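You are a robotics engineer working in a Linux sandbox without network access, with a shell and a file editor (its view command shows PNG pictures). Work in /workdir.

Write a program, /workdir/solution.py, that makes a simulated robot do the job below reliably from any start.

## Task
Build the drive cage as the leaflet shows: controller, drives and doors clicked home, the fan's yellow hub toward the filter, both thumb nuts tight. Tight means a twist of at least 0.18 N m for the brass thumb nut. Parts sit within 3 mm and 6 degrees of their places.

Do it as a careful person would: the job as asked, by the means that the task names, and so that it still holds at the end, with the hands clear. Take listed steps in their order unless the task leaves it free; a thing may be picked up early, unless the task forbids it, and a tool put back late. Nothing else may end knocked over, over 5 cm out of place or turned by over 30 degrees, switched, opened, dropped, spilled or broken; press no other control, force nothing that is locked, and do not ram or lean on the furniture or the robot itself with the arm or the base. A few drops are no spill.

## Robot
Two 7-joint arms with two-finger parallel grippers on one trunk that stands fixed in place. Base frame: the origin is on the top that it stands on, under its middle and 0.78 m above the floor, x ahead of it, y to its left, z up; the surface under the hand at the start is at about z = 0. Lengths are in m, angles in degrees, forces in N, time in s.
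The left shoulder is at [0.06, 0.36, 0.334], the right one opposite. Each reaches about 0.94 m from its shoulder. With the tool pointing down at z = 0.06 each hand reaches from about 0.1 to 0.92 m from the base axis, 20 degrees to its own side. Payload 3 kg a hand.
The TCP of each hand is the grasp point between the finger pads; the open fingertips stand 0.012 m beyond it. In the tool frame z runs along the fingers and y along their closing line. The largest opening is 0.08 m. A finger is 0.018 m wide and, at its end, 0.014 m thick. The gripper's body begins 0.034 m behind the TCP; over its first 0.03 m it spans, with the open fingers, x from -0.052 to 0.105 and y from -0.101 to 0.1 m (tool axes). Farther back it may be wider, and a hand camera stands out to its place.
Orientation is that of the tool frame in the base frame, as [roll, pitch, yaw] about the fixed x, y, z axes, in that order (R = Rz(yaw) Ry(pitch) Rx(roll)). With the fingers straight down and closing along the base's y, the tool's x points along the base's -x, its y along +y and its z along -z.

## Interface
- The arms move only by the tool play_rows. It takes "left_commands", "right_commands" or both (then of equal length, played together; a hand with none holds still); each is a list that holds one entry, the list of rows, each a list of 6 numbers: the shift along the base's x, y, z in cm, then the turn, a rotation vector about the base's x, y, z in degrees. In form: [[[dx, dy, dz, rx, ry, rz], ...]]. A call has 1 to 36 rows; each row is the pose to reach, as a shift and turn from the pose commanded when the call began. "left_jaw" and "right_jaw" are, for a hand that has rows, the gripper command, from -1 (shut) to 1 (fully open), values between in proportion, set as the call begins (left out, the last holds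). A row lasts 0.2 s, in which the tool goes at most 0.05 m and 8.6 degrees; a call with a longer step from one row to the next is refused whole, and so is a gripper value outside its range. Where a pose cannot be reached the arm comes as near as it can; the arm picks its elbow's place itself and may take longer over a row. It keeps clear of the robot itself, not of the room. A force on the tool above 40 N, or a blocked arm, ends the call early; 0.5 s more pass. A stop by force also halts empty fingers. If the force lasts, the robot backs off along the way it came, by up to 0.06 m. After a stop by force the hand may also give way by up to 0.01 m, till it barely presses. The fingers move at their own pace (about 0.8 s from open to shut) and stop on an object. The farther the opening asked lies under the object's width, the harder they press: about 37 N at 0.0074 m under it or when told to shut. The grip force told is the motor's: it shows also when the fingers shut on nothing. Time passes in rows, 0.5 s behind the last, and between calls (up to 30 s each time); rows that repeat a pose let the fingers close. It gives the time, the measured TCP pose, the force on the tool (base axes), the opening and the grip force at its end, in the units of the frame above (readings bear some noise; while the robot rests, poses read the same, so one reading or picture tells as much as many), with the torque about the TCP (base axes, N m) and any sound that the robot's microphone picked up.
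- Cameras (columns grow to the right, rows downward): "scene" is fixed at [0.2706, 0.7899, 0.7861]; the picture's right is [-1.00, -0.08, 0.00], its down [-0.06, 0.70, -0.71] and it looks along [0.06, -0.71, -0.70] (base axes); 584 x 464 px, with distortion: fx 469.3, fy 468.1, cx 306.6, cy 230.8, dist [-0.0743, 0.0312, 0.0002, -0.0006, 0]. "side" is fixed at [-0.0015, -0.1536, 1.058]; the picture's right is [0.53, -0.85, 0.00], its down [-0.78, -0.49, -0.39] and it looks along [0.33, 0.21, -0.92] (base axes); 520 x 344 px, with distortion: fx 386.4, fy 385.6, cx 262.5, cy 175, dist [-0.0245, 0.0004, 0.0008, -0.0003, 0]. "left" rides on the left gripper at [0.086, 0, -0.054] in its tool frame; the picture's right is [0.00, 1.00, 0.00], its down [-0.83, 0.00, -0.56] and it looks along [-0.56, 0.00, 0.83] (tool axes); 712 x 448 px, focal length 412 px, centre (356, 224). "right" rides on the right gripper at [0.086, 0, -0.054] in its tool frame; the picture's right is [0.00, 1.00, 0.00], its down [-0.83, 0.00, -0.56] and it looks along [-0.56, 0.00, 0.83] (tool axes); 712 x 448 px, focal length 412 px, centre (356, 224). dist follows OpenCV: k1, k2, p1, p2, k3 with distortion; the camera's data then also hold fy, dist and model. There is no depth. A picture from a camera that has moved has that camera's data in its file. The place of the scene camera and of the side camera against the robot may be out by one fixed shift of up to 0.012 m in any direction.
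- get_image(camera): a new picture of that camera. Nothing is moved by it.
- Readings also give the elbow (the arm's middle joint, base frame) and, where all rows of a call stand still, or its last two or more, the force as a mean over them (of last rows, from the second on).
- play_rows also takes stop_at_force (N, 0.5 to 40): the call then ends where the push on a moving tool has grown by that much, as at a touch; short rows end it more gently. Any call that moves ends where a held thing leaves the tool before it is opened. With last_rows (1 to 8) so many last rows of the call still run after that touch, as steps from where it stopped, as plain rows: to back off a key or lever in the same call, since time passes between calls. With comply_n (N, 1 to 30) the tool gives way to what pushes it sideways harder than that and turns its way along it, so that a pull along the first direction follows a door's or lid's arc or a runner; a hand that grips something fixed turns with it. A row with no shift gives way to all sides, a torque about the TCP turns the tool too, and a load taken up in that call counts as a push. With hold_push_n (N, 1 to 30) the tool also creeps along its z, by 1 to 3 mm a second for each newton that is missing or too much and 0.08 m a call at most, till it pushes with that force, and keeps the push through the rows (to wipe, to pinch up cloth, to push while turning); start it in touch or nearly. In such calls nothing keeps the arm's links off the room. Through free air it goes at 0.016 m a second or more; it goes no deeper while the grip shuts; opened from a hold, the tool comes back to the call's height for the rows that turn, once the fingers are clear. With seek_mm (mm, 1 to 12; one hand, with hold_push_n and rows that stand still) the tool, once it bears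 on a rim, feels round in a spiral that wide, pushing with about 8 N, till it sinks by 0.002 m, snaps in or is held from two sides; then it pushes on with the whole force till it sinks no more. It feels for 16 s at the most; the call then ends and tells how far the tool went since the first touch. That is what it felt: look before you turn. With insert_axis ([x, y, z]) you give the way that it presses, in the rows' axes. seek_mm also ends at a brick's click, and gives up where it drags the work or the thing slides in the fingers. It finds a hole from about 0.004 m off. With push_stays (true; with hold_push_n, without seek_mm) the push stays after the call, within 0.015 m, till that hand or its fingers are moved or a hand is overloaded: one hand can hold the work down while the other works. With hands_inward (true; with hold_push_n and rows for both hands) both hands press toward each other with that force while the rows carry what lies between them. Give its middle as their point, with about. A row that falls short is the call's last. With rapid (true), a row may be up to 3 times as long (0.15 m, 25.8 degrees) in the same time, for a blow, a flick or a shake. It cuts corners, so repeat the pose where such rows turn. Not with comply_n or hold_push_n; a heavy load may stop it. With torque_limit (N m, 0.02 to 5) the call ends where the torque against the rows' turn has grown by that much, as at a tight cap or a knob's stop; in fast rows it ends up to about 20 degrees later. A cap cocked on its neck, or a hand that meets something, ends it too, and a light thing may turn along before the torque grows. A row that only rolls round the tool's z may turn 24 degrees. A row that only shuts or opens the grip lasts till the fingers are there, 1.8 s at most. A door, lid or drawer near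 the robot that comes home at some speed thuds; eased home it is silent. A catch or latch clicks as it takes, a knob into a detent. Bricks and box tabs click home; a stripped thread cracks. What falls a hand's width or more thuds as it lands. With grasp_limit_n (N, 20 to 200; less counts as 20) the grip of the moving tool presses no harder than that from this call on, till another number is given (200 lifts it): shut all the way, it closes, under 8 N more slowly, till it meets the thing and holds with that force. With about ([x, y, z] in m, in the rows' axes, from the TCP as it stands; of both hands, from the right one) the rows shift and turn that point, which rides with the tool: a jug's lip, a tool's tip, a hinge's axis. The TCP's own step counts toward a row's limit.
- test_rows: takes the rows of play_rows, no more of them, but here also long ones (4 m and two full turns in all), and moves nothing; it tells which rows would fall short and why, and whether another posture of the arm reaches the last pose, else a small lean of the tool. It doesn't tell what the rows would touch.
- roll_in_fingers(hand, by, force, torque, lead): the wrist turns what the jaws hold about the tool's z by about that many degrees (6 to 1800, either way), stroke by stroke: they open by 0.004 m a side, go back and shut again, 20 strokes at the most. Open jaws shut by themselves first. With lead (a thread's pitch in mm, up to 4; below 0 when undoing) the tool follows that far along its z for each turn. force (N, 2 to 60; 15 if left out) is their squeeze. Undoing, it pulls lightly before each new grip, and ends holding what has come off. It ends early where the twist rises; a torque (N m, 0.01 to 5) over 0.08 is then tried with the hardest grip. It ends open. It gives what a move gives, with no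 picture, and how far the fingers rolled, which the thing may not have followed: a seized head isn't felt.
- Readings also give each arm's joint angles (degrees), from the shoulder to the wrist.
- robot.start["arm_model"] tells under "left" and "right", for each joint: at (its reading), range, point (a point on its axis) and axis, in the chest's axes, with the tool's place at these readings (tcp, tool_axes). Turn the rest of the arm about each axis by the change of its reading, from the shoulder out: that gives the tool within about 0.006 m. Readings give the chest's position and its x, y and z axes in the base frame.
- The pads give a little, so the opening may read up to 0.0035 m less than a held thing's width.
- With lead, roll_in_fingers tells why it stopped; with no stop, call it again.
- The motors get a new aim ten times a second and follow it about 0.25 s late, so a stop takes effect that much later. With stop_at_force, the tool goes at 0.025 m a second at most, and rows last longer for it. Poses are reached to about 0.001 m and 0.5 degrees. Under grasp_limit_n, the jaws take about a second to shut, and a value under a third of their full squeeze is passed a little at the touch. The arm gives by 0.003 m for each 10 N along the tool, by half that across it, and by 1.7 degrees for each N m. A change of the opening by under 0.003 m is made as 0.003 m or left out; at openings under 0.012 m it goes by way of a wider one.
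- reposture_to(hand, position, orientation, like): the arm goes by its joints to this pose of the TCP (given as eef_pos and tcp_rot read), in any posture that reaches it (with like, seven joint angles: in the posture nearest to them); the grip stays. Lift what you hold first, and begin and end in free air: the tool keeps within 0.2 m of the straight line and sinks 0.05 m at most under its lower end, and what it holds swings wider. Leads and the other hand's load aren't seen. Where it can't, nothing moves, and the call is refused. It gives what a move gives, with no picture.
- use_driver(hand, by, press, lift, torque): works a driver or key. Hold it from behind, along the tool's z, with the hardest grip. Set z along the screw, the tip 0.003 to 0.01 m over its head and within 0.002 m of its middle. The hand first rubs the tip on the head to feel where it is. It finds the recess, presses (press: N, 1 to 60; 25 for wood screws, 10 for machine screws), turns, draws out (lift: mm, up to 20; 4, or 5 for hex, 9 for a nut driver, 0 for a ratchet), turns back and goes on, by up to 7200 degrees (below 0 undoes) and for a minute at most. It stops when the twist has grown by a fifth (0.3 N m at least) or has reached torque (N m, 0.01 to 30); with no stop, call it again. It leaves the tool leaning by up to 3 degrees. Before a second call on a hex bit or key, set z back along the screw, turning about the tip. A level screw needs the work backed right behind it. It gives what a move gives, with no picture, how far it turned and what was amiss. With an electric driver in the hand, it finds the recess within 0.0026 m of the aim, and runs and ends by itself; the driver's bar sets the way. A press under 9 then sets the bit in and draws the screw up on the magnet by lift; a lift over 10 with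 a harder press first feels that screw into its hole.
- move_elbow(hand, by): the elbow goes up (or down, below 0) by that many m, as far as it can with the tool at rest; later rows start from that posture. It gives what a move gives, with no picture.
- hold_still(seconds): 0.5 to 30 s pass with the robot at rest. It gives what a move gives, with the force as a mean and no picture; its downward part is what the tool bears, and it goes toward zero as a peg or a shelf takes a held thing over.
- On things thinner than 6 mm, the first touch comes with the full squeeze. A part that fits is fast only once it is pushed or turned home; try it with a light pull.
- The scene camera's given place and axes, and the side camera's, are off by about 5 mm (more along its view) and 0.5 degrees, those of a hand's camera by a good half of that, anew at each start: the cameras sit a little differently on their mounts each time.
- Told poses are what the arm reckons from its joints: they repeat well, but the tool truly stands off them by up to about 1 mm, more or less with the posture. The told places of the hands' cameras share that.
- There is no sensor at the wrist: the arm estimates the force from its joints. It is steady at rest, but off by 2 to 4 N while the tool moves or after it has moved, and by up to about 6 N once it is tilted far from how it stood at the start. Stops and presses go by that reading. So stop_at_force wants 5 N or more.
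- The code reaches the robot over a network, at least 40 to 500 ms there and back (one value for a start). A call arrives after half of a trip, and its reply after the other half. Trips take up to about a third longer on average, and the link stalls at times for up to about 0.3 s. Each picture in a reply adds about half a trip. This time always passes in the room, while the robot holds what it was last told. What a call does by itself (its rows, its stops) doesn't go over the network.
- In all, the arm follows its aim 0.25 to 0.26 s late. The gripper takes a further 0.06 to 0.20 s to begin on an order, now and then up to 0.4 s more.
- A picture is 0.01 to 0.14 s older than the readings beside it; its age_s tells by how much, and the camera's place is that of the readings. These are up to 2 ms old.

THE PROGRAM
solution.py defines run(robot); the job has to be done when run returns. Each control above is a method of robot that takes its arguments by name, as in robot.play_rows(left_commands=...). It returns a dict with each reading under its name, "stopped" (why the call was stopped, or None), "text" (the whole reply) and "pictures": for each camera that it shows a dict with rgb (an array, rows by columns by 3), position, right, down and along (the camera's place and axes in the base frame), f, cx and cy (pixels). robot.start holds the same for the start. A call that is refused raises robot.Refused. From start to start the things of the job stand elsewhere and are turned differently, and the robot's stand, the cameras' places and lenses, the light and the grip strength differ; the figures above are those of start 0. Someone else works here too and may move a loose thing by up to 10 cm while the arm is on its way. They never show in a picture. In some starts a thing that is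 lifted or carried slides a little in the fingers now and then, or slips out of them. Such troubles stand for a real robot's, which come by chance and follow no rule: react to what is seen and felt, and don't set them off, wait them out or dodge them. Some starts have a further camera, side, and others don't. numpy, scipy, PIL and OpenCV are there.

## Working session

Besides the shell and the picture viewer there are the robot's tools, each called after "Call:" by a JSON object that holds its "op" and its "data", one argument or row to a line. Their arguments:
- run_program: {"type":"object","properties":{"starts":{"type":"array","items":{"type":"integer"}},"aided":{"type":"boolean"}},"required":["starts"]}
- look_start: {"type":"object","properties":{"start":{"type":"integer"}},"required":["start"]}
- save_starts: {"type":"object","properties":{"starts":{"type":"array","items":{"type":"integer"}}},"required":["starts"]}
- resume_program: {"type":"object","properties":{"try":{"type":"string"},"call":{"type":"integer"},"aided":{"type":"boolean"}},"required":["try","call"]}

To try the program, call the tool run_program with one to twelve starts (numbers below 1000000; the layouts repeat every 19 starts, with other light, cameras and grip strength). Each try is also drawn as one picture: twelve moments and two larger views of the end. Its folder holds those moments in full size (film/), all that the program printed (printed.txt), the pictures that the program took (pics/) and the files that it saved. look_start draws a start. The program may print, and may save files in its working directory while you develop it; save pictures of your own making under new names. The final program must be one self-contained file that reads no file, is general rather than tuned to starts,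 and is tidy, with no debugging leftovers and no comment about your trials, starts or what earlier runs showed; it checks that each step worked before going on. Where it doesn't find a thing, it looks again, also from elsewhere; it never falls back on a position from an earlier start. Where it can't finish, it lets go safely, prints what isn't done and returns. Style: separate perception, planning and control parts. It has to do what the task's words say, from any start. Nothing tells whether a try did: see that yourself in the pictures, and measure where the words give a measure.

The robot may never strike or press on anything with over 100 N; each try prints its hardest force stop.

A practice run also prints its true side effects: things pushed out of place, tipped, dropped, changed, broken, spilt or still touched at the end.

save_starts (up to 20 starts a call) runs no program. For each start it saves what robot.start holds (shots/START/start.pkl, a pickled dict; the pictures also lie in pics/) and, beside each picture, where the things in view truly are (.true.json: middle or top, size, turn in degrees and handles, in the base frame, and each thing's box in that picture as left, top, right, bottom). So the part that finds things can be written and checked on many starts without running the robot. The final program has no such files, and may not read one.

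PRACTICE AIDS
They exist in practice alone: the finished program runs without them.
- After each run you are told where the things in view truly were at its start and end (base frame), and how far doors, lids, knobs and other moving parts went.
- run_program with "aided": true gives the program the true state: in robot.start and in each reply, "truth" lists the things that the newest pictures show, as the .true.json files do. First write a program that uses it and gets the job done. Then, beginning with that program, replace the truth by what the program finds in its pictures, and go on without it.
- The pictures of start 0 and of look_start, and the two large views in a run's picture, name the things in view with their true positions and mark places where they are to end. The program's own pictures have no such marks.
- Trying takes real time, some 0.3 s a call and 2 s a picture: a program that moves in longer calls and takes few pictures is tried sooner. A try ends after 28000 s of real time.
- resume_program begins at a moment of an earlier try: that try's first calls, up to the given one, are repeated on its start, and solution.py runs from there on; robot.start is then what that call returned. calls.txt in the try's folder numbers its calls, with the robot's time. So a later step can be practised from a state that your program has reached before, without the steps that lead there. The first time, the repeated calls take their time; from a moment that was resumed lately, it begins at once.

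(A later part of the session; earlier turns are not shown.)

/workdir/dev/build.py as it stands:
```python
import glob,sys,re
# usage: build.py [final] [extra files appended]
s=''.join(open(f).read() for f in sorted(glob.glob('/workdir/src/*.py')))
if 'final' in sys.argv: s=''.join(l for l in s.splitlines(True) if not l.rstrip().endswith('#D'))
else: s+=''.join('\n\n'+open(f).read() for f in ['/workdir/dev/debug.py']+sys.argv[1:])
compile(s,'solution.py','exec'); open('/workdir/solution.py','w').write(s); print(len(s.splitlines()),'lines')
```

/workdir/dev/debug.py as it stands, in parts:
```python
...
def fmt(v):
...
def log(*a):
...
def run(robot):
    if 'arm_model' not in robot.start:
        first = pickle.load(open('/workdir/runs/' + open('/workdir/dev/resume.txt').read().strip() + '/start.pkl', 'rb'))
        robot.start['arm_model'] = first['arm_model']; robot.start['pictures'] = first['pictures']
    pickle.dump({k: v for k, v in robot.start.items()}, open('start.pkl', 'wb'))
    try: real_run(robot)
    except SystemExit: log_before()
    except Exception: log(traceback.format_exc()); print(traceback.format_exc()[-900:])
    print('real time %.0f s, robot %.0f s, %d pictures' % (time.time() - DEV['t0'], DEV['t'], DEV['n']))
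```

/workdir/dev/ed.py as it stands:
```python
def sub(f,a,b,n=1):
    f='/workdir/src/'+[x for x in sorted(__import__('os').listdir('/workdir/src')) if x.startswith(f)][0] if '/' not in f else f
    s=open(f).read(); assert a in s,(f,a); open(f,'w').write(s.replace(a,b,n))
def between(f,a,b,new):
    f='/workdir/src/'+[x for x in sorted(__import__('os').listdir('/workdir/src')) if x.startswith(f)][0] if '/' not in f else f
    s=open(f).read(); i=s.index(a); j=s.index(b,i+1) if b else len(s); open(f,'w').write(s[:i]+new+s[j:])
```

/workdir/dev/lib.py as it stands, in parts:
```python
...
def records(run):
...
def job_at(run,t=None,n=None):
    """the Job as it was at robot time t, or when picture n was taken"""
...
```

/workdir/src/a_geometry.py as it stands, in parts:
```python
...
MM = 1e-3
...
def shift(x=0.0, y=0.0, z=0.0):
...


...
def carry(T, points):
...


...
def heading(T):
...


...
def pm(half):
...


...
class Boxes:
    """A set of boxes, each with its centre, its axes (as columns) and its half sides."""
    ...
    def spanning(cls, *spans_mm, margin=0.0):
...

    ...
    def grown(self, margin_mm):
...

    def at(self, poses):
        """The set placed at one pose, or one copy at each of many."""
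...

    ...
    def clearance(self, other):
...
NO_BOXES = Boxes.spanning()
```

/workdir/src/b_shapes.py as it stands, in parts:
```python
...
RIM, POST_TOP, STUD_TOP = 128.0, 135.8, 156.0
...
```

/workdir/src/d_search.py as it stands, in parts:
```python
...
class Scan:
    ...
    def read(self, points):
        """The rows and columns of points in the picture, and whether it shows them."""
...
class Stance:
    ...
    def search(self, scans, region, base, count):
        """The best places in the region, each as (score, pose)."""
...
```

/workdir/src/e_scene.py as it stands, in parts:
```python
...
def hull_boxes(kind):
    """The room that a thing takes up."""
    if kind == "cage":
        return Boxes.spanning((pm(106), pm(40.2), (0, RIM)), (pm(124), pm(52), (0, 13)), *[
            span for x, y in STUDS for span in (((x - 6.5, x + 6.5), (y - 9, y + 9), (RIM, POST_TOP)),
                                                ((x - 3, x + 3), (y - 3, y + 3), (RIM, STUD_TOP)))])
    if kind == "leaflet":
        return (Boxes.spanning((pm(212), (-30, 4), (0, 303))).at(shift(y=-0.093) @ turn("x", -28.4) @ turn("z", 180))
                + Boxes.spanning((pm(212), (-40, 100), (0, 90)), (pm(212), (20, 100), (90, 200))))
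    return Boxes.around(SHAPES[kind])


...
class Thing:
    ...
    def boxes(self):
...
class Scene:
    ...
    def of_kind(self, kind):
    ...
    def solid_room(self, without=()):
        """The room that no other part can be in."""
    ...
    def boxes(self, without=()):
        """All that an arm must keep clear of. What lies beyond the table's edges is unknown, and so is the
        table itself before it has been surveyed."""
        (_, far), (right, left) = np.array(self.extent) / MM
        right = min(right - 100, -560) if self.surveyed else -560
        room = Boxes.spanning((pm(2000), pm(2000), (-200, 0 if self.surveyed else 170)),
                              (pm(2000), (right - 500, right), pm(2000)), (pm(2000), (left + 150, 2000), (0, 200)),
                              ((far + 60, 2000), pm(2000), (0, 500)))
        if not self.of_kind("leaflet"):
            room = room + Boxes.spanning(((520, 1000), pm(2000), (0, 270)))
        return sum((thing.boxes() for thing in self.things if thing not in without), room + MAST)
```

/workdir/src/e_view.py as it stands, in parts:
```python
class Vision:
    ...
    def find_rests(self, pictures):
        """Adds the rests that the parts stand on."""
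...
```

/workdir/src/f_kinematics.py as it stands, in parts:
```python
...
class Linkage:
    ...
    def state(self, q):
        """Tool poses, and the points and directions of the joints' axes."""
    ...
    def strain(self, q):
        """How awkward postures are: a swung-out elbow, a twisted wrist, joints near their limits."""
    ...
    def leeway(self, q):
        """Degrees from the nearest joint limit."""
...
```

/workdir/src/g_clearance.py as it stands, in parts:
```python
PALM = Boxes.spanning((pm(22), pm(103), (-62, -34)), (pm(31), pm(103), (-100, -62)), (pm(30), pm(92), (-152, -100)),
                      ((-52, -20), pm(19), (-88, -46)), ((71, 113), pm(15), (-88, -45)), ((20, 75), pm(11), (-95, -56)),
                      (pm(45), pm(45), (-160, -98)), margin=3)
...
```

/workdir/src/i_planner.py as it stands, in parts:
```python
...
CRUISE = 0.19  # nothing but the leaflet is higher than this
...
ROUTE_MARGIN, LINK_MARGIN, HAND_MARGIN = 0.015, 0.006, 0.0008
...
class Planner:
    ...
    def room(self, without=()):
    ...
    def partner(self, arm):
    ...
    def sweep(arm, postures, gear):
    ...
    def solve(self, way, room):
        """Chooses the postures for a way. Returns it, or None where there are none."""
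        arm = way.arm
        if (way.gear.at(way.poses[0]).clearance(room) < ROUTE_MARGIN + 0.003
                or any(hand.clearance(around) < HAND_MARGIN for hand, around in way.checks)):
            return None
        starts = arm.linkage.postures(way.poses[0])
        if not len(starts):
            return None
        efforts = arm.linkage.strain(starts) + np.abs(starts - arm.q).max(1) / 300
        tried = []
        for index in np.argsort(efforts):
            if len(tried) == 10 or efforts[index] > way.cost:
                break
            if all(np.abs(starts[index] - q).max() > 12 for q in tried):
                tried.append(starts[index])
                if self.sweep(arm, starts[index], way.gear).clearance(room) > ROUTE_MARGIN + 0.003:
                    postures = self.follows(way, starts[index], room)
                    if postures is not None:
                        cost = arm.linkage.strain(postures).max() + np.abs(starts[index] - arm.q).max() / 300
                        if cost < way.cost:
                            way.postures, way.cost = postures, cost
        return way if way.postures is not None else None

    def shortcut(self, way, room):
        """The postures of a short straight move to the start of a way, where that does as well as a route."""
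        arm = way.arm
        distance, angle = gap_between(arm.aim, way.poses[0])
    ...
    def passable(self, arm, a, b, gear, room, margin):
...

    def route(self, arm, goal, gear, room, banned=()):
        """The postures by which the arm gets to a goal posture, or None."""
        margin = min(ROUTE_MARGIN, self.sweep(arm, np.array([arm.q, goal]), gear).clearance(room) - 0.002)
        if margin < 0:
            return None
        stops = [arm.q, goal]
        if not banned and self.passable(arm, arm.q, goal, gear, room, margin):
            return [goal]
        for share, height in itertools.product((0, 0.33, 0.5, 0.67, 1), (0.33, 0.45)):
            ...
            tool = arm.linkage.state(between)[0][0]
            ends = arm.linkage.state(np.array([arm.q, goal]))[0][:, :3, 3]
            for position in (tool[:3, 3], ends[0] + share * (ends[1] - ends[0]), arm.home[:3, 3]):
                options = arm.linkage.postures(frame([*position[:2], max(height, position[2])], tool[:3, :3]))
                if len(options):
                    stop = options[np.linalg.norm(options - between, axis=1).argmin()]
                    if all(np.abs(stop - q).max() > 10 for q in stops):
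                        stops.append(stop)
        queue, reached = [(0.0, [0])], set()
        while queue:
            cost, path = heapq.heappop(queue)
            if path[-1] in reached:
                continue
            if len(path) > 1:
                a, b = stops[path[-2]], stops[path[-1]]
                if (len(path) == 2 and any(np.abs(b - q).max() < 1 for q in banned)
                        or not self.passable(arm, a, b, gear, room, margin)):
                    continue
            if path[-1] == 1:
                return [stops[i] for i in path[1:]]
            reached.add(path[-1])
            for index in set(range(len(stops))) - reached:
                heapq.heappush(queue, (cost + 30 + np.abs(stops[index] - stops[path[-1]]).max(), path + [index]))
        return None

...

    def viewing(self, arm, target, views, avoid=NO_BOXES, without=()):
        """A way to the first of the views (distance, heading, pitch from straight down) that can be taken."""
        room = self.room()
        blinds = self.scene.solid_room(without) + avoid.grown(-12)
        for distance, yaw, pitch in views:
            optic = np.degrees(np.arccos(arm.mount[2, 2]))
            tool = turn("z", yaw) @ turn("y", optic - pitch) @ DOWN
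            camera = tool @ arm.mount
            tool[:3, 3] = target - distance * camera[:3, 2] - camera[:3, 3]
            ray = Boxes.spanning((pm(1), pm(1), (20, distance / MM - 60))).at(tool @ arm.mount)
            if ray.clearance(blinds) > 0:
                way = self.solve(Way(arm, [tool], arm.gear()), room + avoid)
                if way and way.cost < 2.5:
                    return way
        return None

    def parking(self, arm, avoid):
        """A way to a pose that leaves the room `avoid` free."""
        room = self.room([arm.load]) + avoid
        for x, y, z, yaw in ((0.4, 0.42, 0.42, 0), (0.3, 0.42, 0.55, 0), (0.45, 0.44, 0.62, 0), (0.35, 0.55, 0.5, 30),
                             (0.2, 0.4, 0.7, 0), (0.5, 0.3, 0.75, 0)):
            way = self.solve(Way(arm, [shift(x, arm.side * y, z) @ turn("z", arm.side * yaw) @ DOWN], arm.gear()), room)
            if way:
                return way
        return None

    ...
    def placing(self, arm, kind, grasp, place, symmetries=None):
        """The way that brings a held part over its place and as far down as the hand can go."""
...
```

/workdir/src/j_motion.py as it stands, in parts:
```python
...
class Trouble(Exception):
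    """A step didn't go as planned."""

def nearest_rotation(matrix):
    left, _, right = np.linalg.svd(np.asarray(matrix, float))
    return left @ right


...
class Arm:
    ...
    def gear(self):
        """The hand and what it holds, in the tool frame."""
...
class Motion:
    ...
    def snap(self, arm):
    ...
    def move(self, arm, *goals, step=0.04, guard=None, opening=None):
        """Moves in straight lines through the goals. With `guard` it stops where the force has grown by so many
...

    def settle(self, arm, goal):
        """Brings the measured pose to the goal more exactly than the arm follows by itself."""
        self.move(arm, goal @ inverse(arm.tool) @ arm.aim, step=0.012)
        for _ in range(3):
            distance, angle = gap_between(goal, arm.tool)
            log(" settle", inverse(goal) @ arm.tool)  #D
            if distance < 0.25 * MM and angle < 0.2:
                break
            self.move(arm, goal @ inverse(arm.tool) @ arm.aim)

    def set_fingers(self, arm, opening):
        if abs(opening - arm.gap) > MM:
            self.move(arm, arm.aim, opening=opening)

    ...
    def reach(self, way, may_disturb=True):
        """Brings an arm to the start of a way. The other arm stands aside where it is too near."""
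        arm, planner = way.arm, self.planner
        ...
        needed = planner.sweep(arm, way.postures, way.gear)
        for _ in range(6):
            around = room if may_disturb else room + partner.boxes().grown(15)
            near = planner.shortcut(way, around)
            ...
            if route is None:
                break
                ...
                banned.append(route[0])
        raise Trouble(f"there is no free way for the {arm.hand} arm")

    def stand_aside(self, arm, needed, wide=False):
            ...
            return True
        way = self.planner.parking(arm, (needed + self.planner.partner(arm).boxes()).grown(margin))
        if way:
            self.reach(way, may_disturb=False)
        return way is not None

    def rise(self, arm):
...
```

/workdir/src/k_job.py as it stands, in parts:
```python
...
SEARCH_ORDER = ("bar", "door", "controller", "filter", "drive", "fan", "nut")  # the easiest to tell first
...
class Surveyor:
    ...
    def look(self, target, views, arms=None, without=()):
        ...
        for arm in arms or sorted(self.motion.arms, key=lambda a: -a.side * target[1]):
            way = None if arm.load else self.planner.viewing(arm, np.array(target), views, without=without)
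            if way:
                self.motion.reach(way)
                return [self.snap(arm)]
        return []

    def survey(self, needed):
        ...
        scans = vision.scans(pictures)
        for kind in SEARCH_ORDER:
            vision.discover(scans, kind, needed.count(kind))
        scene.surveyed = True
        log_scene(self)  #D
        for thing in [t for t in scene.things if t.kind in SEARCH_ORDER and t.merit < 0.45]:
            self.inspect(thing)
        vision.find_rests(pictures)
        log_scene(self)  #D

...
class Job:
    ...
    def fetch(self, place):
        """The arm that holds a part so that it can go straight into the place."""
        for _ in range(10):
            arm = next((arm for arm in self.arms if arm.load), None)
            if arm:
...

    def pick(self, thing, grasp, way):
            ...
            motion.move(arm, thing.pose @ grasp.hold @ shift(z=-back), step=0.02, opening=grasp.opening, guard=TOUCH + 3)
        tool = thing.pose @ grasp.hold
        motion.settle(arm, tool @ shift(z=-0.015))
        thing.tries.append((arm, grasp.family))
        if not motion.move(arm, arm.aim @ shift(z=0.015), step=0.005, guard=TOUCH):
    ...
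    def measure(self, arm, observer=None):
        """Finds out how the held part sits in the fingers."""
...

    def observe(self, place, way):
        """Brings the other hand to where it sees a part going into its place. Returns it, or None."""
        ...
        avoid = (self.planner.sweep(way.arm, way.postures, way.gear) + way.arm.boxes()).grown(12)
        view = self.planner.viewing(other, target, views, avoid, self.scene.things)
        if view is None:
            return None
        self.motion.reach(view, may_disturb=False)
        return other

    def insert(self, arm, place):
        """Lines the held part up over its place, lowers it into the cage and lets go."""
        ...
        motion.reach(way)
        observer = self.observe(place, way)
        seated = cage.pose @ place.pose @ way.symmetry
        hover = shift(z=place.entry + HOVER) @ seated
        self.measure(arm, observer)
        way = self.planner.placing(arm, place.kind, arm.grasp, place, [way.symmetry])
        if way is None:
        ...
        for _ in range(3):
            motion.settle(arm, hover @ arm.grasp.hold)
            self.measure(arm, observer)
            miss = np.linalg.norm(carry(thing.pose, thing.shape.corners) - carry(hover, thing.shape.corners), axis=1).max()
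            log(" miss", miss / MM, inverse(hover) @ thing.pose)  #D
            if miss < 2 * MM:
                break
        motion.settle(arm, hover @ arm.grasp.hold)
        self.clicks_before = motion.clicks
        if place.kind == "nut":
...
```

```bash
cd /workdir && python3 - <<'EOF'
import sys; sys.path.insert(0,'dev')
from ed import *
between('j_','    def settle(self','    def set_fingers','')
sub('k_','''        tool = thing.pose @ grasp.hold
        motion.settle(arm, tool @ shift(z=-0.015))
''','')
sub('k_','''            motion.settle(arm, hover @ arm.grasp.hold)
            self.measure(arm, observer)
''','''            self.measure(arm, observer)
''')
sub('k_','''            if miss < 2 * MM:
                break
        motion.settle(arm, hover @ arm.grasp.hold)
''','''            motion.move(arm, hover @ arm.grasp.hold, step=0.012)
            if miss < 2.5 * MM:
                break
''')
sub('e_scene','right = min(right - 100, -560) if self.surveyed else -560','right = min(right - 150, -560) if self.surveyed else -560')
between('i_','    def route(self','        queue, reached','''    def stopovers(self, arm, goal, gear, room):
        """Free postures that a route to the goal may pass through."""
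        random = np.random.default_rng(1)
        shares = random.uniform(-0.1, 1.1, (240, 1))
        spread = np.array([18, 18, 12, 18, 12, 18, 20]) * np.linspace(0.4, 1.8, len(shares))[:, None]
        postures = arm.q + shares * (goal - arm.q) + spread * random.normal(size=spread.shape)
        tools = arm.linkage.state(postures)[0]
        postures = postures[(arm.linkage.leeway(postures) > 10) & (tools[:, 2, 2] < -0.5) & (tools[:, 2, 3] > CRUISE)
                            & (arm.linkage.strain(postures) < 1.6)]
        return list(itertools.islice((q for q in postures if self.sweep(arm, q, gear).clearance(room) > 0.025), 45))

    def route(self, arm, goal, gear, room, banned=()):
        """The postures by which the arm gets to a goal posture, or None."""
        margin = min(ROUTE_MARGIN, self.sweep(arm, np.array([arm.q, goal]), gear).clearance(room) - 0.002)
        if margin < -0.012:
            return None
        if not banned and self.passable(arm, arm.q, goal, gear, room, margin):
            return [goal]
        stops = [arm.q, goal] + self.stopovers(arm, goal, gear, room)
''')
sub('i_','''        queue, reached = [(0.0, [0])], set()
        while queue:
            cost, path = heapq.heappop(queue)''','''        queue, reached = [(0.0, 0.0, [0])], set()
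        while queue:
            _, cost, path = heapq.heappop(queue)''')
sub('i_','''                heapq.heappush(queue, (cost + 30 + np.abs(stops[index] - stops[path[-1]]).max(), path + [index]))''',
'''                total = cost + 30 + np.abs(stops[index] - stops[path[-1]]).max()
                heapq.heappush(queue, (total + np.abs(goal - stops[index]).max() + 30 * (index != 1), total, path + [index]))''')
sub('i_','''    def viewing(self, arm, target, views, avoid=NO_BOXES, without=()):
        """A way to the first of the views (distance, heading, pitch from straight down) that can be taken."""''','''    def viewings(self, arm, target, views, avoid=NO_BOXES, without=()):
        """Yields the ways to those views (distance, heading, pitch from straight down) that can be taken."""''')
sub('i_','''                if way and way.cost < 2.5:
                    return way
        return None
''','''                if way and way.cost < 2.0:
                    yield way
''')
sub('k_','''            way = None if arm.load else self.planner.viewing(arm, np.array(target), views, without=without)
            if way:
                self.motion.reach(way)
                return [self.snap(arm)]
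''','''            if not arm.load and self.motion.reach_any(self.planner.viewings(arm, np.array(target), views, without=without)):
                return [self.snap(arm)]
''')
sub('k_','''        view = self.planner.viewing(other, target, views, avoid, self.scene.things)
        if view is None:
            return None
        self.motion.reach(view, may_disturb=False)
        return other
''','''        ways = self.planner.viewings(other, target, views, avoid, self.scene.things)
        return other if self.motion.reach_any(ways, may_disturb=False) else None
''')
sub('j_','''        raise Trouble(f"there is no free way for the {arm.hand} arm")
''','''        raise NoWay(f"there is no free way for the {arm.hand} arm")

    def reach_any(self, ways, may_disturb=True):
        """Goes to the first of a few ways that there is a route to; returns it, or None."""
        for way in itertools.islice(ways, 4):
            try:
                self.reach(way, may_disturb)
                return way
            except NoWay:
                pass
        return None
''')
sub('j_','''def nearest_rotation''','''class NoWay(Trouble):
    """An arm finds no route."""


def nearest_rotation''')
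sub('j_','''        way = self.planner.parking(arm, (needed + self.planner.partner(arm).boxes()).grown(margin))
        if way:
            self.reach(way, may_disturb=False)
        return way is not None
''','''        ways = self.planner.parkings(arm, (needed + self.planner.partner(arm).boxes()).grown(margin))
        return self.reach_any(ways, may_disturb=False) is not None
''')
sub('i_','''    def parking(self, arm, avoid):
        """A way to a pose that leaves the room `avoid` free."""''','''    def parkings(self, arm, avoid):
        """Yields ways to poses that leave the room `avoid` free."""''')
sub('i_','''            if way:
                return way
        return None

    def picking''','''            if way:
                yield way

    def picking''')
sub('j_','for _ in range(6):\n            around','for _ in range(10):\n            around')
sub('k_','''        vision.find_rests(pictures)
''','''        for kind in SEARCH_ORDER:
            for _ in range(needed.count(kind) - len(scene.of_kind(kind))):
                self.search(kind, scene.cage.pose[:2, 3])
        vision.find_rests(pictures)
''')
EOF
cat > /tmp/t.py <<'EOF'
exec(open('/workdir/dev/lib.py').read())
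j=job_at('016',172); P=j.planner; L,R=j.arms; place=j.places[0]
way=P.placing(L,'controller',L.grasp,place)
cage=j.scene.cage; other=R
target = carry(cage.pose, [*place.pose[:2, 3], RIM * MM + 0.03])
views = [(d, 90 + more, pitch) for pitch, more, d in itertools.product((55, 45), (0, 20, -20, 45, -45), (0.33, 0.4))]
avoid = (P.sweep(way.arm, way.postures, way.gear) + way.arm.boxes()).grown(12)
for v in views[:10]:
  for view in P.viewings(other, target, [v], avoid, j.scene.things):
    t=time.time(); r=P.route(R,view.postures[0],R.gear(),P.room()+L.boxes().grown(15)); print(v,fmt(view.poses[0]),view.postures[0],'%.2f'%view.cost,r and len(r),time.time()-t)
EOF
OMP_NUM_THREADS=1 python3 /tmp/t.py
```

```text
(0.4, 70, 55) <264.2 -11.4 366.6|-180.0 20.7 -110.0> [ 41.29 -39.31  16.62 154.69  21.96  44.89 -27.  ] 0.61 1 0.004698276519775391
(0.33, 45, 55) <221.0 81.3 326.4|-180.0 20.7 -135.0> [124.43 -31.96 -49.88 144.48 -48.57  48.42  61.  ] 1.47 3 0.48185181617736816
```

```bash
cd /workdir && python3 - <<'EOF'
import sys; sys.path.insert(0,'dev')
from ed import *
sub('i_','''    def viewings(self, arm, target, views, avoid=NO_BOXES, without=()):
        """Yields the ways to those views (distance, heading, pitch from straight down) that can be taken."""
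        room = self.room()
        blinds = self.scene.solid_room(without) + avoid.grown(-12)
''','''    def viewings(self, arm, target, views, blinds=NO_BOXES, avoid=NO_BOXES):
        """Yields the ways to those views (distance, heading, pitch from straight down) that can be taken."""
        room = self.room([self.partner(arm).load])
''')
sub('i_','''    def parkings(self''','''    def observings(self, way, place):
        """Yields ways for the other hand to see a part that comes along a way into its place, by its face."""
        other, cage = self.partner(way.arm), self.scene.cage
        target = carry(cage.pose, [*place.pose[:2, 3], RIM * MM + 0.03])
        yaw = -other.side * abs(heading(cage.pose))
        views = [(d, yaw + more, pitch) for pitch, more, d in itertools.product((55, 45), (0, 20, -20, 45, -45), (0.33, 0.4))]
        avoid = (self.sweep(way.arm, way.postures, way.gear) + way.arm.boxes()).grown(12)
        return self.viewings(other, target, views, PALM.at(way.poses[1]), avoid)

    def parkings(self''')
between('k_','    def observe(self','    def insert(self','')
sub('k_','''        observer = self.observe(place, way)
''','''        view = motion.reach_any(self.planner.observings(way, place), may_disturb=False)
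        observer = view and view.arm
''')
sub('k_','''            if not arm.load and self.motion.reach_any(self.planner.viewings(arm, np.array(target), views, without=without)):
''','''            ways = self.planner.viewings(arm, np.array(target), views, self.scene.solid_room(without))
            if not arm.load and self.motion.reach_any(ways):
''')
sub('k_','''        observer = view and view.arm
''','''        observer = view and view.arm
        log(" observer", observer and observer.tool)  #D
''')
EOF
python3 dev/build.py
```

```text
2199 lines
```

Call:
{"op": "run_program", "data": {
  "starts": [0],
  "aided": true
}}

```text
start 0: the program ran to its end; ended at 199 s after 115 calls; force stops 0; side effects: none; picture: runs/017_start0/film.png
truly, at the start (base frame, m): cage fan middle [0.305, -0.248, 0.043], turned -73.0 degrees; dust filter middle [0.377, 0.466, 0.072], turned -97.0 degrees; lock bar middle [0.463, -0.129, 0.019], turned -96.0 degrees; slim drive middle [0.358, 0.312, 0.058], turned -97.0 degrees; slim drive middle [0.362, 0.341, 0.058], turned -97.0 degrees; slim drive middle [0.365, 0.371, 0.058], turned -97.0 degrees; slim drive middle [0.369, 0.401, 0.058], turned -97.0 degrees; bay door middle [0.512, 0.17, 0.011], turned -63.0 degrees; bay door middle [0.229, 0.133, 0.011], turned 138.0 degrees; bay door middle [0.232, -0.307, 0.011], turned 63.0 degrees; bay door middle [0.466, 0.066, 0.011], turned -8.0 degrees; brass thumb nut middle [0.179, 0.045, 0.007], turned -82.0 degrees; brass thumb nut middle [0.532, -0.161, 0.007], turned -49.0 degrees; controller board middle [0.373, 0.43, 0.063], turned -97.0 degrees; drive cage leaflet middle [0.695, 0.067, 0.133], turned -89.0 degrees; lock bar rest middle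 [0.443, -0.127, 0.008], turned -96.0 degrees
truly, at the end (base frame, m): cage fan middle [0.305, -0.248, 0.043], turned -73.0 degrees; dust filter middle [0.377, 0.466, 0.072], turned -97.0 degrees; lock bar middle [0.463, -0.129, 0.019], turned -96.0 degrees; slim drive middle [0.358, 0.312, 0.058], turned -97.0 degrees; slim drive middle [0.362, 0.341, 0.058], turned -97.0 degrees; slim drive middle [0.365, 0.371, 0.058], turned -97.0 degrees; slim drive middle [0.369, 0.401, 0.058], turned -97.0 degrees; bay door middle [0.512, 0.17, 0.011], turned -63.0 degrees; bay door middle [0.229, 0.133, 0.011], turned 138.0 degrees; bay door middle [0.232, -0.307, 0.011], turned 63.0 degrees; bay door middle [0.466, 0.066, 0.011], turned -8.0 degrees; brass thumb nut middle [0.179, 0.045, 0.007], turned -82.0 degrees; brass thumb nut middle [0.532, -0.161, 0.007], turned -49.0 degrees; controller board middle [0.34, 0.202, 0.076], turned -90.0 degrees; drive cage frame middle [0.34, 0.13, 0.083], turned -90.0 degrees; drive rest middle [0.368, 0.389, 0.014], turned -97.0 degrees
controller: no hand can press it
controller: no hand can press it
controller: no hand can press it
controller: no hand can press it
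controller: no hand can press it
controller: no hand can press it
controller: no hand can press it
controller: no hand can press it
Stopped: the controller doesn't go into its place
Not done: controller, drive, drive, drive, drive, fan, filter, door, door, door, door, bar, nut, nut
real time 110 s, robot 199 s, 42 pictures
```

```bash
cd /workdir && cat > dev/lg.sh <<'EOF'
#!/bin/bash
# lg.sh RUN [from-time] [to-time]: condensed log
grep -v -E "    pic| swing|anchor" /workdir/runs/$1*/log.txt | awk -v a=${2:-0} -v b=${3:-99999} '{t=substr($1,2)+0; if($1 !~ /^\[/ || (t>=a && t<=b)) print}' | cut -c1-${W:-170}
EOF
chmod +x dev/lg.sh; grep -v "    pic" runs/017_start0/log.txt | awk '{t=substr($1,2)+0; if(t>105)print}' | grep -v -E "^\[[0-9]+ [0-9]+\]     [a-z]" | cut -c1-170 | head -70
```

```text
[106 69]  swing left 0.86
[106 70] track drive 0.79 408 <-0.4 1.0 -0.5|0.5 0.9 -0.2>
[110 71]  swing left 1.44
[112 72]  swing left 0.35
[112 73] track fan 0.32 134 <-2.1 -0.4 0.1|-0.5 0.1 -0.6>
[115 74]  swing left 0.52
[117 75]  swing left 2.08
[120 77]  swing left 0.39
[120 78] track fan 0.21 82 <0.9 4.1 -4.3|-0.1 -0.4 4.9>
[126 80]  swing left 0.65
[129 81]  swing left 0.70
[129 83] track fan 0.40 117 <2.5 1.9 -0.1|-0.3 0.9 3.9>
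[132 83]  swing right 0.90
[139 86]  swing right 0.50
[139 87] track fan 0.85 411 <-3.5 -1.2 1.4|-0.5 0.3 12.7>
[139 88] === fill controller -72.80
[142 89]  swing left 1.19
[142 89] facing controller 885 45
[142 89] pick controller left <372.2 429.4 63.1|-0.1 -0.8 -96.5> hold <0.0 7.0 46.0|-180.0 -12.0 -90.0> 0.02
[147 90]  swing left 1.75
[147 91] track controller 1.00 51 <0.8 -0.4 2.0|0.2 0.0 -0.2>
[147 91]       truth controller err [-1.3 -1.3  2.1] yaw -97.0 tilt 1
[150 92] track controller 1.00 160 <-0.2 -0.1 -0.4|-0.1 -0.0 -0.1>
[150 92]       truth controller err [-1.4 -1.1  1.7] yaw -97.0 tilt 1
[156 93]  grip 7.40 8.00 [0.9 2.8 0.9]
[162 96]  swing left 0.48
[164 97]  swing right 0.42
[164 97]  observer <342.1 -24.0 366.7|-180.0 20.5 -90.3>
[164 99]  anchor left 0.83 1344 <0.0 0.5 -0.1|0.0 0.0 0.1>
[164 99]  anchor right 0.77 581 <-0.7 0.7 0.1|-0.0 0.1 -0.0>
[164 99]  held 0.93 242 <-0.7 0.6 -1.6|0.2 0.6 0.1>
[164 99]       truth controller err [-0.2  0.3  0.1] yaw -90.0 tilt 1
[168 101]  anchor left 0.78 1215 <0.2 0.3 -0.0|-0.0 0.1 0.1>
[168 102]  anchor right 0.76 542 <-0.4 0.4 0.1|-0.0 0.1 -0.1>
[168 102]  held 0.92 227 <-0.3 0.3 -0.4|-0.0 0.0 0.2>
[168 102]       truth controller err [-0.1 -0.1 -1.1] yaw -90.0 tilt 0
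[168 102]  miss 1.25 <-0.7 0.1 -0.5|0.2 0.3 0.3>
[174 104]  lowered 30.10 29.00 [ 1.  -1.  -0.8]
[180 106] === fill controller -72.80
[182 106] === fill controller -72.80
[185 107] === fill controller -72.80
[187 107] === fill controller -72.80
[189 108] === fill controller -72.80
[192 108] === fill controller -72.80
[194 109] === fill controller -72.80
```

```bash
cd /workdir && python3 - <<'EOF'
import sys; sys.path.insert(0,'dev')
from ed import *
sub('e_scene','''        return Boxes.spanning((pm(106), pm(40.2), (0, RIM)), (pm(124), pm(52), (0, 13)), *[
''','''        walls = [wall for s in (-1, 1) for wall in ((pm(106), (30.8 * s, 40.2 * s), (0, RIM)),
                                                    ((93 * s, 106 * s), pm(40), (0, RIM)))]
        return Boxes.spanning((pm(106), pm(40.2), (0, 100)), (pm(124), pm(52), (0, 13)), *walls, *[
''')
EOF
python3 dev/build.py; echo 017_start0 > dev/resume.txt; awk '$2>176 && $2<183' runs/017_start0/calls.txt
```

```text
2201 lines
96 176.5 s play_rows
97 177.5 s play_rows
98 178.7 s play_rows
99 180.0 s play_rows
100 181.2 s play_rows
101 182.3 s play_rows
```

Call:
{"op": "resume_program", "data": {
  "try": "017_start0",
  "call": 97,
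  "aided": true
}}

```text
start 0: the program ran to its end; ended at 178 s after 0 calls; force stops 0; side effects: none; picture: runs/018_start0/film.png
truly, at the start (base frame, m): cage fan middle [0.305, -0.248, 0.043], turned -73.0 degrees; dust filter middle [0.377, 0.466, 0.072], turned -97.0 degrees; lock bar middle [0.463, -0.129, 0.019], turned -96.0 degrees; slim drive middle [0.358, 0.312, 0.058], turned -97.0 degrees; slim drive middle [0.362, 0.341, 0.058], turned -97.0 degrees; slim drive middle [0.365, 0.371, 0.058], turned -97.0 degrees; slim drive middle [0.369, 0.401, 0.058], turned -97.0 degrees; bay door middle [0.512, 0.17, 0.011], turned -63.0 degrees; bay door middle [0.229, 0.133, 0.011], turned 138.0 degrees; bay door middle [0.232, -0.307, 0.011], turned 63.0 degrees; bay door middle [0.466, 0.066, 0.011], turned -8.0 degrees; brass thumb nut middle [0.179, 0.045, 0.007], turned -82.0 degrees; brass thumb nut middle [0.532, -0.161, 0.007], turned -49.0 degrees; controller board middle [0.373, 0.43, 0.063], turned -97.0 degrees; drive cage leaflet middle [0.695, 0.067, 0.133], turned -89.0 degrees; lock bar rest middle [0.443, -0.127, 0.008], turned -96.0 degrees
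truly, at the end (base frame, m): cage fan middle [0.305, -0.248, 0.043], turned -73.0 degrees; dust filter middle [0.377, 0.466, 0.072], turned -97.0 degrees; lock bar middle [0.463, -0.129, 0.019], turned -96.0 degrees; slim drive middle [0.358, 0.312, 0.058], turned -97.0 degrees; slim drive middle [0.362, 0.341, 0.058], turned -97.0 degrees; slim drive middle [0.365, 0.371, 0.058], turned -97.0 degrees; slim drive middle [0.369, 0.401, 0.058], turned -97.0 degrees; bay door middle [0.512, 0.17, 0.011], turned -63.0 degrees; bay door middle [0.229, 0.133, 0.011], turned 138.0 degrees; bay door middle [0.232, -0.307, 0.011], turned 63.0 degrees; bay door middle [0.466, 0.066, 0.011], turned -8.0 degrees; brass thumb nut middle [0.179, 0.045, 0.007], turned -82.0 degrees; brass thumb nut middle [0.532, -0.161, 0.007], turned -49.0 degrees; controller board middle [0.34, 0.202, 0.076], turned -90.0 degrees; drive cage frame middle [0.34, 0.13, 0.083], turned -90.0 degrees; drive rest middle [0.368, 0.389, 0.014], turned -97.0 degrees
Traceback (most recent call last):
  File "solution.py", line 2198, in run
    try: real_run(robot)
         ~~~~~~~~^^^^^^^
  File "solution.py", line 2118, in run
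    job = Job(robot)
  File "solution.py", line 1906, in __init__
    self.scene, self.arms = Scene(), [Arm(hand, robot.start) for hand in HANDS]
                                      ~~~^^^^^^^^^^^^^^^^^^^
  File "solution.py", line 1638, in __init__
    self.mount = inverse(self.tool) @ frame(start["pictures"][hand]["position"], camera_axes(start["pictures"][hand]))
                                            ~~~~~~~~~~~~~~~~~^^^^^^
KeyError: 'left'

real time 42 s, robot 0 s, 0 pictures
```

```bash
cd /workdir && sed -i "s/    if 'arm_model' not in robot.start:/    if robot.start['t'] > 0.01:/" dev/debug.py && python3 dev/build.py
```

```text
2201 lines
```

Call:
{"op": "resume_program", "data": {
  "try": "017_start0",
  "call": 97,
  "aided": true
}}

```text
start 0: the program ran to its end; ended at 785 s after 340 calls; force stops 0; side effects: none; picture: runs/019_start0/film.png
truly, at the start (base frame, m): cage fan middle [0.305, -0.248, 0.043], turned -73.0 degrees; dust filter middle [0.377, 0.466, 0.072], turned -97.0 degrees; lock bar middle [0.463, -0.129, 0.019], turned -96.0 degrees; slim drive middle [0.358, 0.312, 0.058], turned -97.0 degrees; slim drive middle [0.362, 0.341, 0.058], turned -97.0 degrees; slim drive middle [0.365, 0.371, 0.058], turned -97.0 degrees; slim drive middle [0.369, 0.401, 0.058], turned -97.0 degrees; bay door middle [0.512, 0.17, 0.011], turned -63.0 degrees; bay door middle [0.229, 0.133, 0.011], turned 138.0 degrees; bay door middle [0.232, -0.307, 0.011], turned 63.0 degrees; bay door middle [0.466, 0.066, 0.011], turned -8.0 degrees; brass thumb nut middle [0.179, 0.045, 0.007], turned -82.0 degrees; brass thumb nut middle [0.532, -0.161, 0.007], turned -49.0 degrees; controller board middle [0.373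, 0.43, 0.063], turned -97.0 degrees; drive cage leaflet middle [0.695, 0.067, 0.133], turned -89.0 degrees; lock bar rest middle [0.443, -0.127, 0.008], turned -96.0 degrees
truly, at the end (base frame, m): cage fan middle [0.34, 0.078, 0.097], turned -90.0 degrees; dust filter middle [0.34, 0.05, 0.084], turned 90.0 degrees; lock bar middle [0.463, -0.129, 0.019], turned -96.0 degrees; slim drive middle [0.34, 0.132, 0.07], turned -90.0 degrees; slim drive middle [0.34, 0.108, 0.07], turned -90.0 degrees; slim drive middle [0.34, 0.156, 0.07], turned -90.0 degrees; slim drive middle [0.34, 0.18, 0.07], turned -90.0 degrees; bay door middle [0.512, 0.17, 0.011], turned -63.0 degrees; bay door middle [0.157, -0.05, 0.015], turned 0.0 degrees; bay door middle [0.34, 0.18, 0.136], turned -90.0 degrees; bay door middle [0.498, 0.301, 0.01], turned 117.0 degrees; brass thumb nut middle [0.179, 0.045, 0.007], turned -82.0 degrees; brass thumb nut middle [0.532, -0.161, 0.007], turned -49.0 degrees; controller board middle [0.34, 0.203, 0.075], turned -90.0 degrees; bay door rest middle [0.282, -0.174, 0.01], turned -73.0 degrees; drive cage frame middle [0.34, 0.13, 0.083], turned -90.0 degrees
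door: the left arm was stopped: stopped in row 7 (left hand): the held thing left the tool; the commanded pose is now the measured one
door: the right arm was stopped: stopped in row 7 (right hand): the held thing left the tool; the commanded pose is now the measured one
door: no hand can take a door
door: no hand can take a door
door: no hand can take a door
door: no hand can take a door
door: no hand can take a door
door: no hand can take a door
door: no hand can take a door
Stopped: the door doesn't go into its place
Not done: door, door, door, bar, nut, nut
real time 266 s, robot 785 s, 79 pictures
```

```bash
cd /workdir && dev/lg.sh 019 | grep -v "truth.*err \[[- ]*0\.[0-9]* *[- ]*0\.[0-9]* *[- ]*0\.[0-9]* *\]" | head -150
```

```text
[178 0] resumed at 177.50 177.50
[178 0] === fill controller -72.80
[192 4]    ! play_rows stopped in row 27 (right hand): FORCE (line) {'heard': 'snap'} [0.7 1.2 0.1] [-2.   0.7  3.8]
[192 4]  pressed 0.71 [-2.   0.7  3.8] 1
[195 6]  check 0.89 127 <0.1 -0.3 1.5|-0.4 0.2 0.4>
[195 6] === fill drive -50.00
[195 7] pick drive left <369.3 401.2 58.2|0.1 -0.0 -96.7> hold <0.0 0.0 47.0|-180.0 -12.0 -90.0> 0.02
[199 10] track drive 0.75 72 <-0.5 0.1 -0.2|0.2 -0.0 -1.5>
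[202 11] track drive 0.73 139 <0.8 0.1 0.1|-0.0 -0.2 1.3>
[208 13]  grip 6.20 7.00 [ 2.   0.4 -1.3]
[219 17]  observer <341.9 -46.7 366.9|-179.8 20.6 -90.3>
[219 19]  held 0.86 227 <-0.1 -0.6 0.8|-0.1 -0.1 0.1>
[224 22]  held 0.91 200 <-0.5 0.2 -0.6|0.0 0.2 0.2>
[224 22]  miss 1.28 <-0.5 0.1 -0.9|-0.0 0.3 0.3>
[230 24]  lowered 27.14 26.00 [ 1.8 -0.4  0.7]
[243 27]    ! play_rows stopped in row 18 (left hand): FORCE (line) {'heard': 'snap'} [-0.3  2.  -0.1] [1.2 1.  2.9]
[243 27]  pressed 0.72 [-0.3  2.  -0.1] 1
[245 29]  check 0.95 168 <-0.3 0.1 0.9|0.2 0.0 0.3>
[245 29] === fill drive -26.00
[245 30] pick drive left <365.5 371.7 58.2|0.1 0.1 -96.8> hold <0.0 0.0 47.0|-180.0 -12.0 -90.0> 0.02
[250 31] track drive 0.83 56 <0.3 -0.4 1.4|-0.3 -0.0 -0.4>
[250 31]       truth drive err [0.1 0.5 1.6] yaw -97.0 tilt 0
[253 33] track drive 0.63 127 <-0.4 1.0 -1.5|0.6 -0.1 -1.2>
[253 33]       truth drive err [1.2 0.7 0.1] yaw -97.0 tilt 0
[259 34]  grip 6.20 7.00 [ 1.4 -1.1  0.9]
[265 37]  observer <342.1 -71.0 366.6|-179.9 20.8 -90.4>
[265 38]  held 0.85 240 <-0.4 -1.2 0.9|-0.2 -0.5 0.3>
[270 41]  held 0.88 237 <0.2 0.5 -0.4|0.2 -0.5 0.2>
[270 41]  miss 0.80 <0.3 0.3 -0.1|-0.1 -0.3 0.2>
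[276 44]  lowered 19.08 18.00 [ 0.1 -0.9 -1.5]
[289 47]    ! play_rows stopped in row 18 (left hand): FORCE (line) {'heard': 'snap'} [0.4 1.6 0.5] [0.4 2.2 1.7]
[289 47]  pressed 0.62 [0.4 1.6 0.5] 1
[291 49]  check 0.95 169 <-0.3 0.1 1.0|0.3 0.1 0.3>
[291 49] === fill drive -2.00
[291 50] pick drive left <360.5 340.5 58.5|-0.8 -2.3 -96.4> hold <0.0 0.0 47.0|-180.0 -12.0 -90.0> 0.02
[296 52] track drive 0.84 100 <-1.8 1.6 -0.4|1.0 2.5 -1.3>
[296 52]       truth drive err [0.2 1.  0.1] yaw -97.0 tilt 0
[297 54] pick drive right <358.3 311.9 58.1|0.3 -0.3 -96.8> hold <0.0 -24.0 43.0|180.0 0.0 90.0> 0.01
[305 56] track drive 0.78 84 <-0.0 -0.6 -0.1|-0.5 0.3 -0.2>
[308 58] track drive 0.81 171 <-0.0 -0.2 0.1|-0.1 0.0 0.1>
[314 59]  grip 6.60 7.00 [-0.9 -0.9  4.3]
[323 63]  observer <339.0 359.8 365.2|179.8 20.7 90.0>
[323 65]  held 0.85 284 <-0.5 0.3 -0.0|-0.1 -0.1 0.2>
[327 68]  held 0.87 293 <-0.2 -0.1 -0.3|0.4 0.4 -0.1>
[327 68]       truth drive err [0.2 1.1 0.1] yaw -90.0 tilt 0
[327 68]  miss 1.25 <-0.7 0.3 -0.4|0.3 0.4 0.1>
[333 70]  lowered 28.70 28.00 [-0.4  0.6  2.7]
[348 74]    ! play_rows stopped in row 24 (right hand): FORCE (line) {'heard': 'snap'} [ 1.3  0.1 -0.5] [-0.7  0.5  3.5]
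[348 74]  pressed 0.83 [-0.7  0.5  3.5] 1
[350 76]  check 0.83 111 <0.1 -0.0 1.1|-0.1 -0.1 -0.0>
[350 76] === fill drive 22.00
[350 76] pick drive right <362.2 342.0 58.1|0.3 0.2 -97.8> hold <0.0 -24.0 43.0|180.0 0.0 90.0> 0.02
[358 78] track drive 1.00 104 <0.1 -1.2 -0.0|-0.5 -0.2 0.9>
[358 78]       truth drive err [-1.   1.2  0. ] yaw -97.0 tilt 0
[361 79] track drive 0.96 196 <0.2 0.1 -0.1|0.0 -0.0 0.0>
[366 81]  grip 6.60 7.00 [-0.1  2.1  2.9]
[377 85]  observer <338.7 335.3 365.5|180.0 20.9 90.0>
[377 86]  held 0.89 332 <-0.5 0.1 0.4|-0.1 0.3 0.0>
[381 89]  held 0.88 283 <0.2 -0.1 -0.2|0.0 -0.3 0.0>
[381 89]  miss 0.56 <0.1 0.3 -0.2|-0.0 -0.3 -0.1>
[387 92]  lowered 29.60 29.00 [-1.4  0.1  1.9]
[401 95]    ! play_rows stopped in row 22 (right hand): FORCE (line) {'heard': 'snap'} [ 0.2  1.  -1.6] [-0.3  0.2  3.5]
[401 95]  pressed 0.84 [-0.3  0.2  3.5] 1
[403 97]  check 1.00 126 <-0.0 -0.4 0.7|-0.5 -0.0 0.1>
[403 97] === fill fan 52.00
[407 98] facing fan 105 0
[407 99] pick fan right <304.7 -247.4 43.0|-0.1 0.4 -72.6> hold <0.0 0.0 30.0|-180.0 24.0 90.0> 0.03
[412 102] track fan 0.77 143 <-0.9 -0.4 -0.1|1.8 1.0 -0.0>
[412 102]       truth fan err [-1.   1.3 -0.1] yaw -73.0 tilt 0
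[417 104] track fan 0.71 259 <1.1 0.6 0.2|1.4 1.3 179.9>
[420 105] pick fan right <304.8 -247.5 43.0|-0.3 -0.1 107.2> hold <0.0 -12.0 30.0|180.0 -24.0 90.0> 0.03
[426 108] track fan 0.76 82 <-0.1 0.1 -0.1|0.2 0.1 0.1>
[430 110] track fan 0.79 171 <-0.3 0.1 -0.1|-0.3 -0.0 180.0>
[433 111] pick fan right <304.8 -248.1 42.8|-0.3 -0.0 -72.7> hold <0.0 0.0 30.0|-180.0 -24.0 -90.0> 0.03
[434 112] track fan 0.68 73 <-0.3 -0.0 0.1|0.3 -0.0 -0.0>
[439 114] track fan 0.72 157 <-0.1 -0.2 -0.1|-0.2 -0.0 0.0>
[445 115]  grip 14.40 15.00 [-1.2  1.8  2.5]
[451 118]  observer <338.7 306.0 365.5|-180.0 20.8 90.1>
[451 119]  held 0.80 142 <0.7 0.5 -0.6|-1.8 -0.6 -0.4>
[456 122]  held 0.79 118 <-0.0 -0.6 0.0|1.2 -0.2 0.4>
[456 122]  miss 1.76 <-0.2 -0.6 0.2|1.1 -0.4 0.7>
[461 124]  lowered 7.88 8.00 [-0.7 -1.8  3.4]
[465 126]  check 0.92 132 <-0.0 -0.2 0.5|0.1 -0.1 -0.2>
[465 126] === fill filter 80.00
[465 127] pick filter left <376.9 466.7 71.4|-0.6 -0.9 -96.8> hold <0.0 -17.0 58.0|-180.0 -12.0 -90.0> 0.02
[470 128] track filter 0.95 42 <0.1 0.2 0.6|0.5 0.9 -0.1>
[473 130] track filter 0.64 100 <-0.1 -0.6 -8.0|-0.0 0.1 -178.7>
[473 130]       truth filter err [-0.5  0.7 -8. ] yaw -97.0 tilt 0
[475 131] pick filter left <376.5 466.7 64.0|0.0 0.1 84.4> hold <0.0 -17.0 58.0|180.0 0.0 90.0> 0.02
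[478 132] track filter 0.82 70 <0.0 1.2 -0.0|-0.0 -0.1 -1.3>
[478 132]       truth filter err [-1.7  0.9 -8. ] yaw -97.0 tilt 0
[481 134] track filter 0.68 99 <-0.2 0.0 0.0|0.0 0.1 0.8>
[481 134]       truth filter err [-1.7  0.7 -8. ] yaw -97.0 tilt 0
[486 135]  grip 3.90 5.00 [ 0.6  0.  -0.2]
[499 139]  observer <341.6 -176.8 366.1|-179.9 20.7 -90.1>
[499 142]  held 0.64 168 <0.2 -3.0 4.3|-3.2 0.2 0.1>
[505 147]  held 0.68 162 <-0.4 -0.1 0.0|0.4 -0.0 -0.1>
[505 147]  miss 0.87 <-0.4 0.0 -0.1|0.3 0.1 -0.2>
[514 149]  lowered 8.98 9.00 [0.1 1.4 1.1]
[517 151]  check 0.53 48 <0.1 -0.2 0.1|-0.1 0.6 0.7>
[517 151] === fill door -50.00
[517 155] pick door left <466.9 67.4 10.8|178.9 -89.1 -8.6> hold <5.0 -18.0 12.0|180.0 -80.0 180.0> 0.04
[524 156] track door 0.89 161 <0.2 0.5 0.4|-0.6 0.8 0.2>
[524 156]       truth door err [ 1.1  0.9 -0. ] yaw -8.0 tilt 90
[531 158] track door 0.82 296 <0.0 0.4 -0.2|-0.1 0.1 0.3>
[536 159]  grip 31.20 32.00 [2.7 1.2 0.9]
[540 161]  held 0.87 58 <0.5 0.6 -1.1|0.3 0.8 -0.1>
[540 161]       truth door err [-1.4 -0.6 -0.1] yaw -9.0 tilt 91
[540 163] set down <510.0 280.0 13.6|-0.0 -38.0 -60.0>
[554 168] pick door left <510.0 280.0 13.6|-0.0 -38.0 -60.0> hold <-2.0 -18.0 15.0|180.0 -15.0 180.0> 0.04
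[559 169] track door 0.97 159 <-0.4 -0.6 0.7|-0.8 2.6 0.4>
[559 169]       truth door err [-0.8  1.3  0.9] yaw -60.0 tilt 35
[564 171] track door 0.84 284 <0.7 0.0 -0.8|0.5 -2.1 -0.3>
[570 172]  grip 31.20 32.00 [ 0.1 -0.1  0.2]
[573 173]    ! play_rows stopped in row 7 (left hand): the held thing left the tool; the commanded pose is now the measured one {'heard': 'thud'} [ 0.3 -1.8 -0.4] [0.6 1.
[576 174] === fill door -50.00
[576 184] pick door left <232.5 -306.4 8.8|-160.1 -88.2 41.5> hold <7.0 -18.0 15.0|180.0 -80.0 180.0> 0.04
[592 188] track door 0.86 157 <2.2 -0.1 0.4|-0.3 1.6 -0.4>
[592 188]       truth door err [ 0.7  1.1 -0.1] yaw 63.0 tilt 90
[598 191] track door 0.74 267 <0.0 0.2 -0.8|-0.4 0.2 0.2>
[605 192]  grip 31.20 32.00 [ 0.7 -1.5  0.3]
[609 194]  held 0.99 67 <-0.0 0.6 -1.2|0.3 0.9 -0.3>
[609 199] set down <540.0 -260.0 13.6|0.0 -38.0 -150.0>
[627 204] pick door right <540.0 -260.0 13.6|0.0 -38.0 -150.0> hold <-2.0 -18.0 15.0|180.0 15.0 0.0> 0.04
[636 207] track door 1.00 177 <-0.4 -0.7 -0.9|-0.3 3.2 0.3>
[642 208] track door 0.87 311 <0.3 0.1 0.7|0.0 -2.9 0.1>
[648 210]  grip 31.20 32.00 [0.8 1.4 2.3]
[656 213]  observer <338.9 350.5 325.8|179.9 20.8 90.0>
[656 214]  held 0.83 201 <0.7 -0.3 0.1|0.3 3.2 0.3>
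[656 214]       truth door err [-1.1  0.   0.6] yaw -90.0 tilt 2
[661 217]  held 0.83 157 <-0.4 -0.0 -0.3|0.2 -0.7 0.3>
[661 217]  miss 1.05 <-0.8 0.3 -0.2|0.1 -0.7 0.3>
[664 218]  lowered 2.90 0.00 [-0.2  0.4  5.8]
[678 221]    ! play_rows stopped in row 27 (right hand): FORCE (line) {'heard': 'snap'} [ 1.7 -1.2  0.4] [-1.3  0.9  3.9]
[678 221]  pressed -0.39 [-1.3  0.9  3.9] 1
[680 223]  check 0.92 205 <-0.1 0.2 -0.0|-0.7 0.4 0.4>
[680 223] === fill door -26.00
[680 229] pick door right <229.4 133.8 11.6|117.8 -88.3 -161.7> hold <6.0 -18.0 12.0|180.0 -80.0 180.0> 0.04
[700 233] track door 0.85 156 <-0.6 -0.7 0.7|-0.5 0.7 1.7>
[706 235] track door 0.87 305 <0.1 0.0 -0.1|-0.2 -0.0 0.1>
[712 236]  grip 31.20 32.00 [-0.4  0.8  4.7]
[715 237]  held 0.93 57 <-0.1 0.2 -1.1|0.7 0.9 -0.5>
[715 242] set down <150.0 -50.0 13.6|0.0 -38.0 0.0>
[740 254] pick door right <150.0 -50.0 13.6|0.0 -38.0 0.0> hold <-1.0 -18.0 13.0|180.0 -70.0 180.0> 0.04
[747 256] track door 0.91 160 <-1.8 -0.1 0.8|-0.5 2.3 0.8>
[753 257] track door 0.95 332 <0.1 -0.2 -0.0|0.1 1.5 -0.5>
[758 258]  grip 31.20 32.00 [0.1 1.6 2.8]
[760 259]    ! play_rows stopped in row 7 (right hand): the held thing left the tool; the commanded pose is now the measured one  [1.4 0.1 1.3] [-0.7  1.5  0.7]
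[764 260] === fill door -26.00
[766 260] === fill door -26.00
```

```bash
cd /workdir && cat > /tmp/t.py <<'EOF'
exec(open('/workdir/dev/lib.py').read())
for r in records('019'):
    if r[0]=='state' and (566<r[1]['t']<577 or 755<r[1]['t']<764):
        a=r[1]['arms'][0 if r[1]['t']<700 else 1]
        print('%.1f'%r[1]['t'],fmt(a['tool']),a['gap'])
EOF
OMP_NUM_THREADS=1 python3 /tmp/t.py; ls runs/019_start0/film; grep -c . runs/019_start0/calls.txt
```

```text
567.1 <485.8 285.1 38.4|-179.7 22.3 120.0> 0.0421
568.4 <488.8 279.5 24.2|-179.6 22.3 119.9> 0.0421
569.6 <488.8 280.1 24.3|-179.6 22.4 120.0> 0.0312
571.4 <488.8 280.1 49.0|-179.6 22.5 120.0> 0.0312
573.3 <488.5 280.2 214.1|-179.6 22.4 120.0> 0.0
574.5 <488.6 280.1 213.9|-179.6 22.4 120.0> 0.0
575.7 <488.6 280.1 214.0|-179.6 22.4 120.0> 0.0
755.4 <148.6 -68.4 35.9|-179.4 -35.5 179.5> 0.0421
756.7 <140.0 -68.3 23.2|-179.3 -36.0 179.5> 0.0421
758.1 <140.0 -68.3 23.2|-179.3 -36.0 179.5> 0.0312
760.0 <139.8 -68.3 48.7|-179.3 -36.0 179.5> 0.0
761.1 <139.8 -68.2 48.6|-179.3 -36.0 179.5> 0.0
763.7 <139.5 -69.0 205.3|-179.3 -36.0 179.5> 0.0
00_176s.png
01_208s.png
02_232s.png
03_276s.png
04_309s.png
05_366s.png
06_410s.png
07_481s.png
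08_536s.png
09_631s.png
10_700s.png
11_785s.png
437
```

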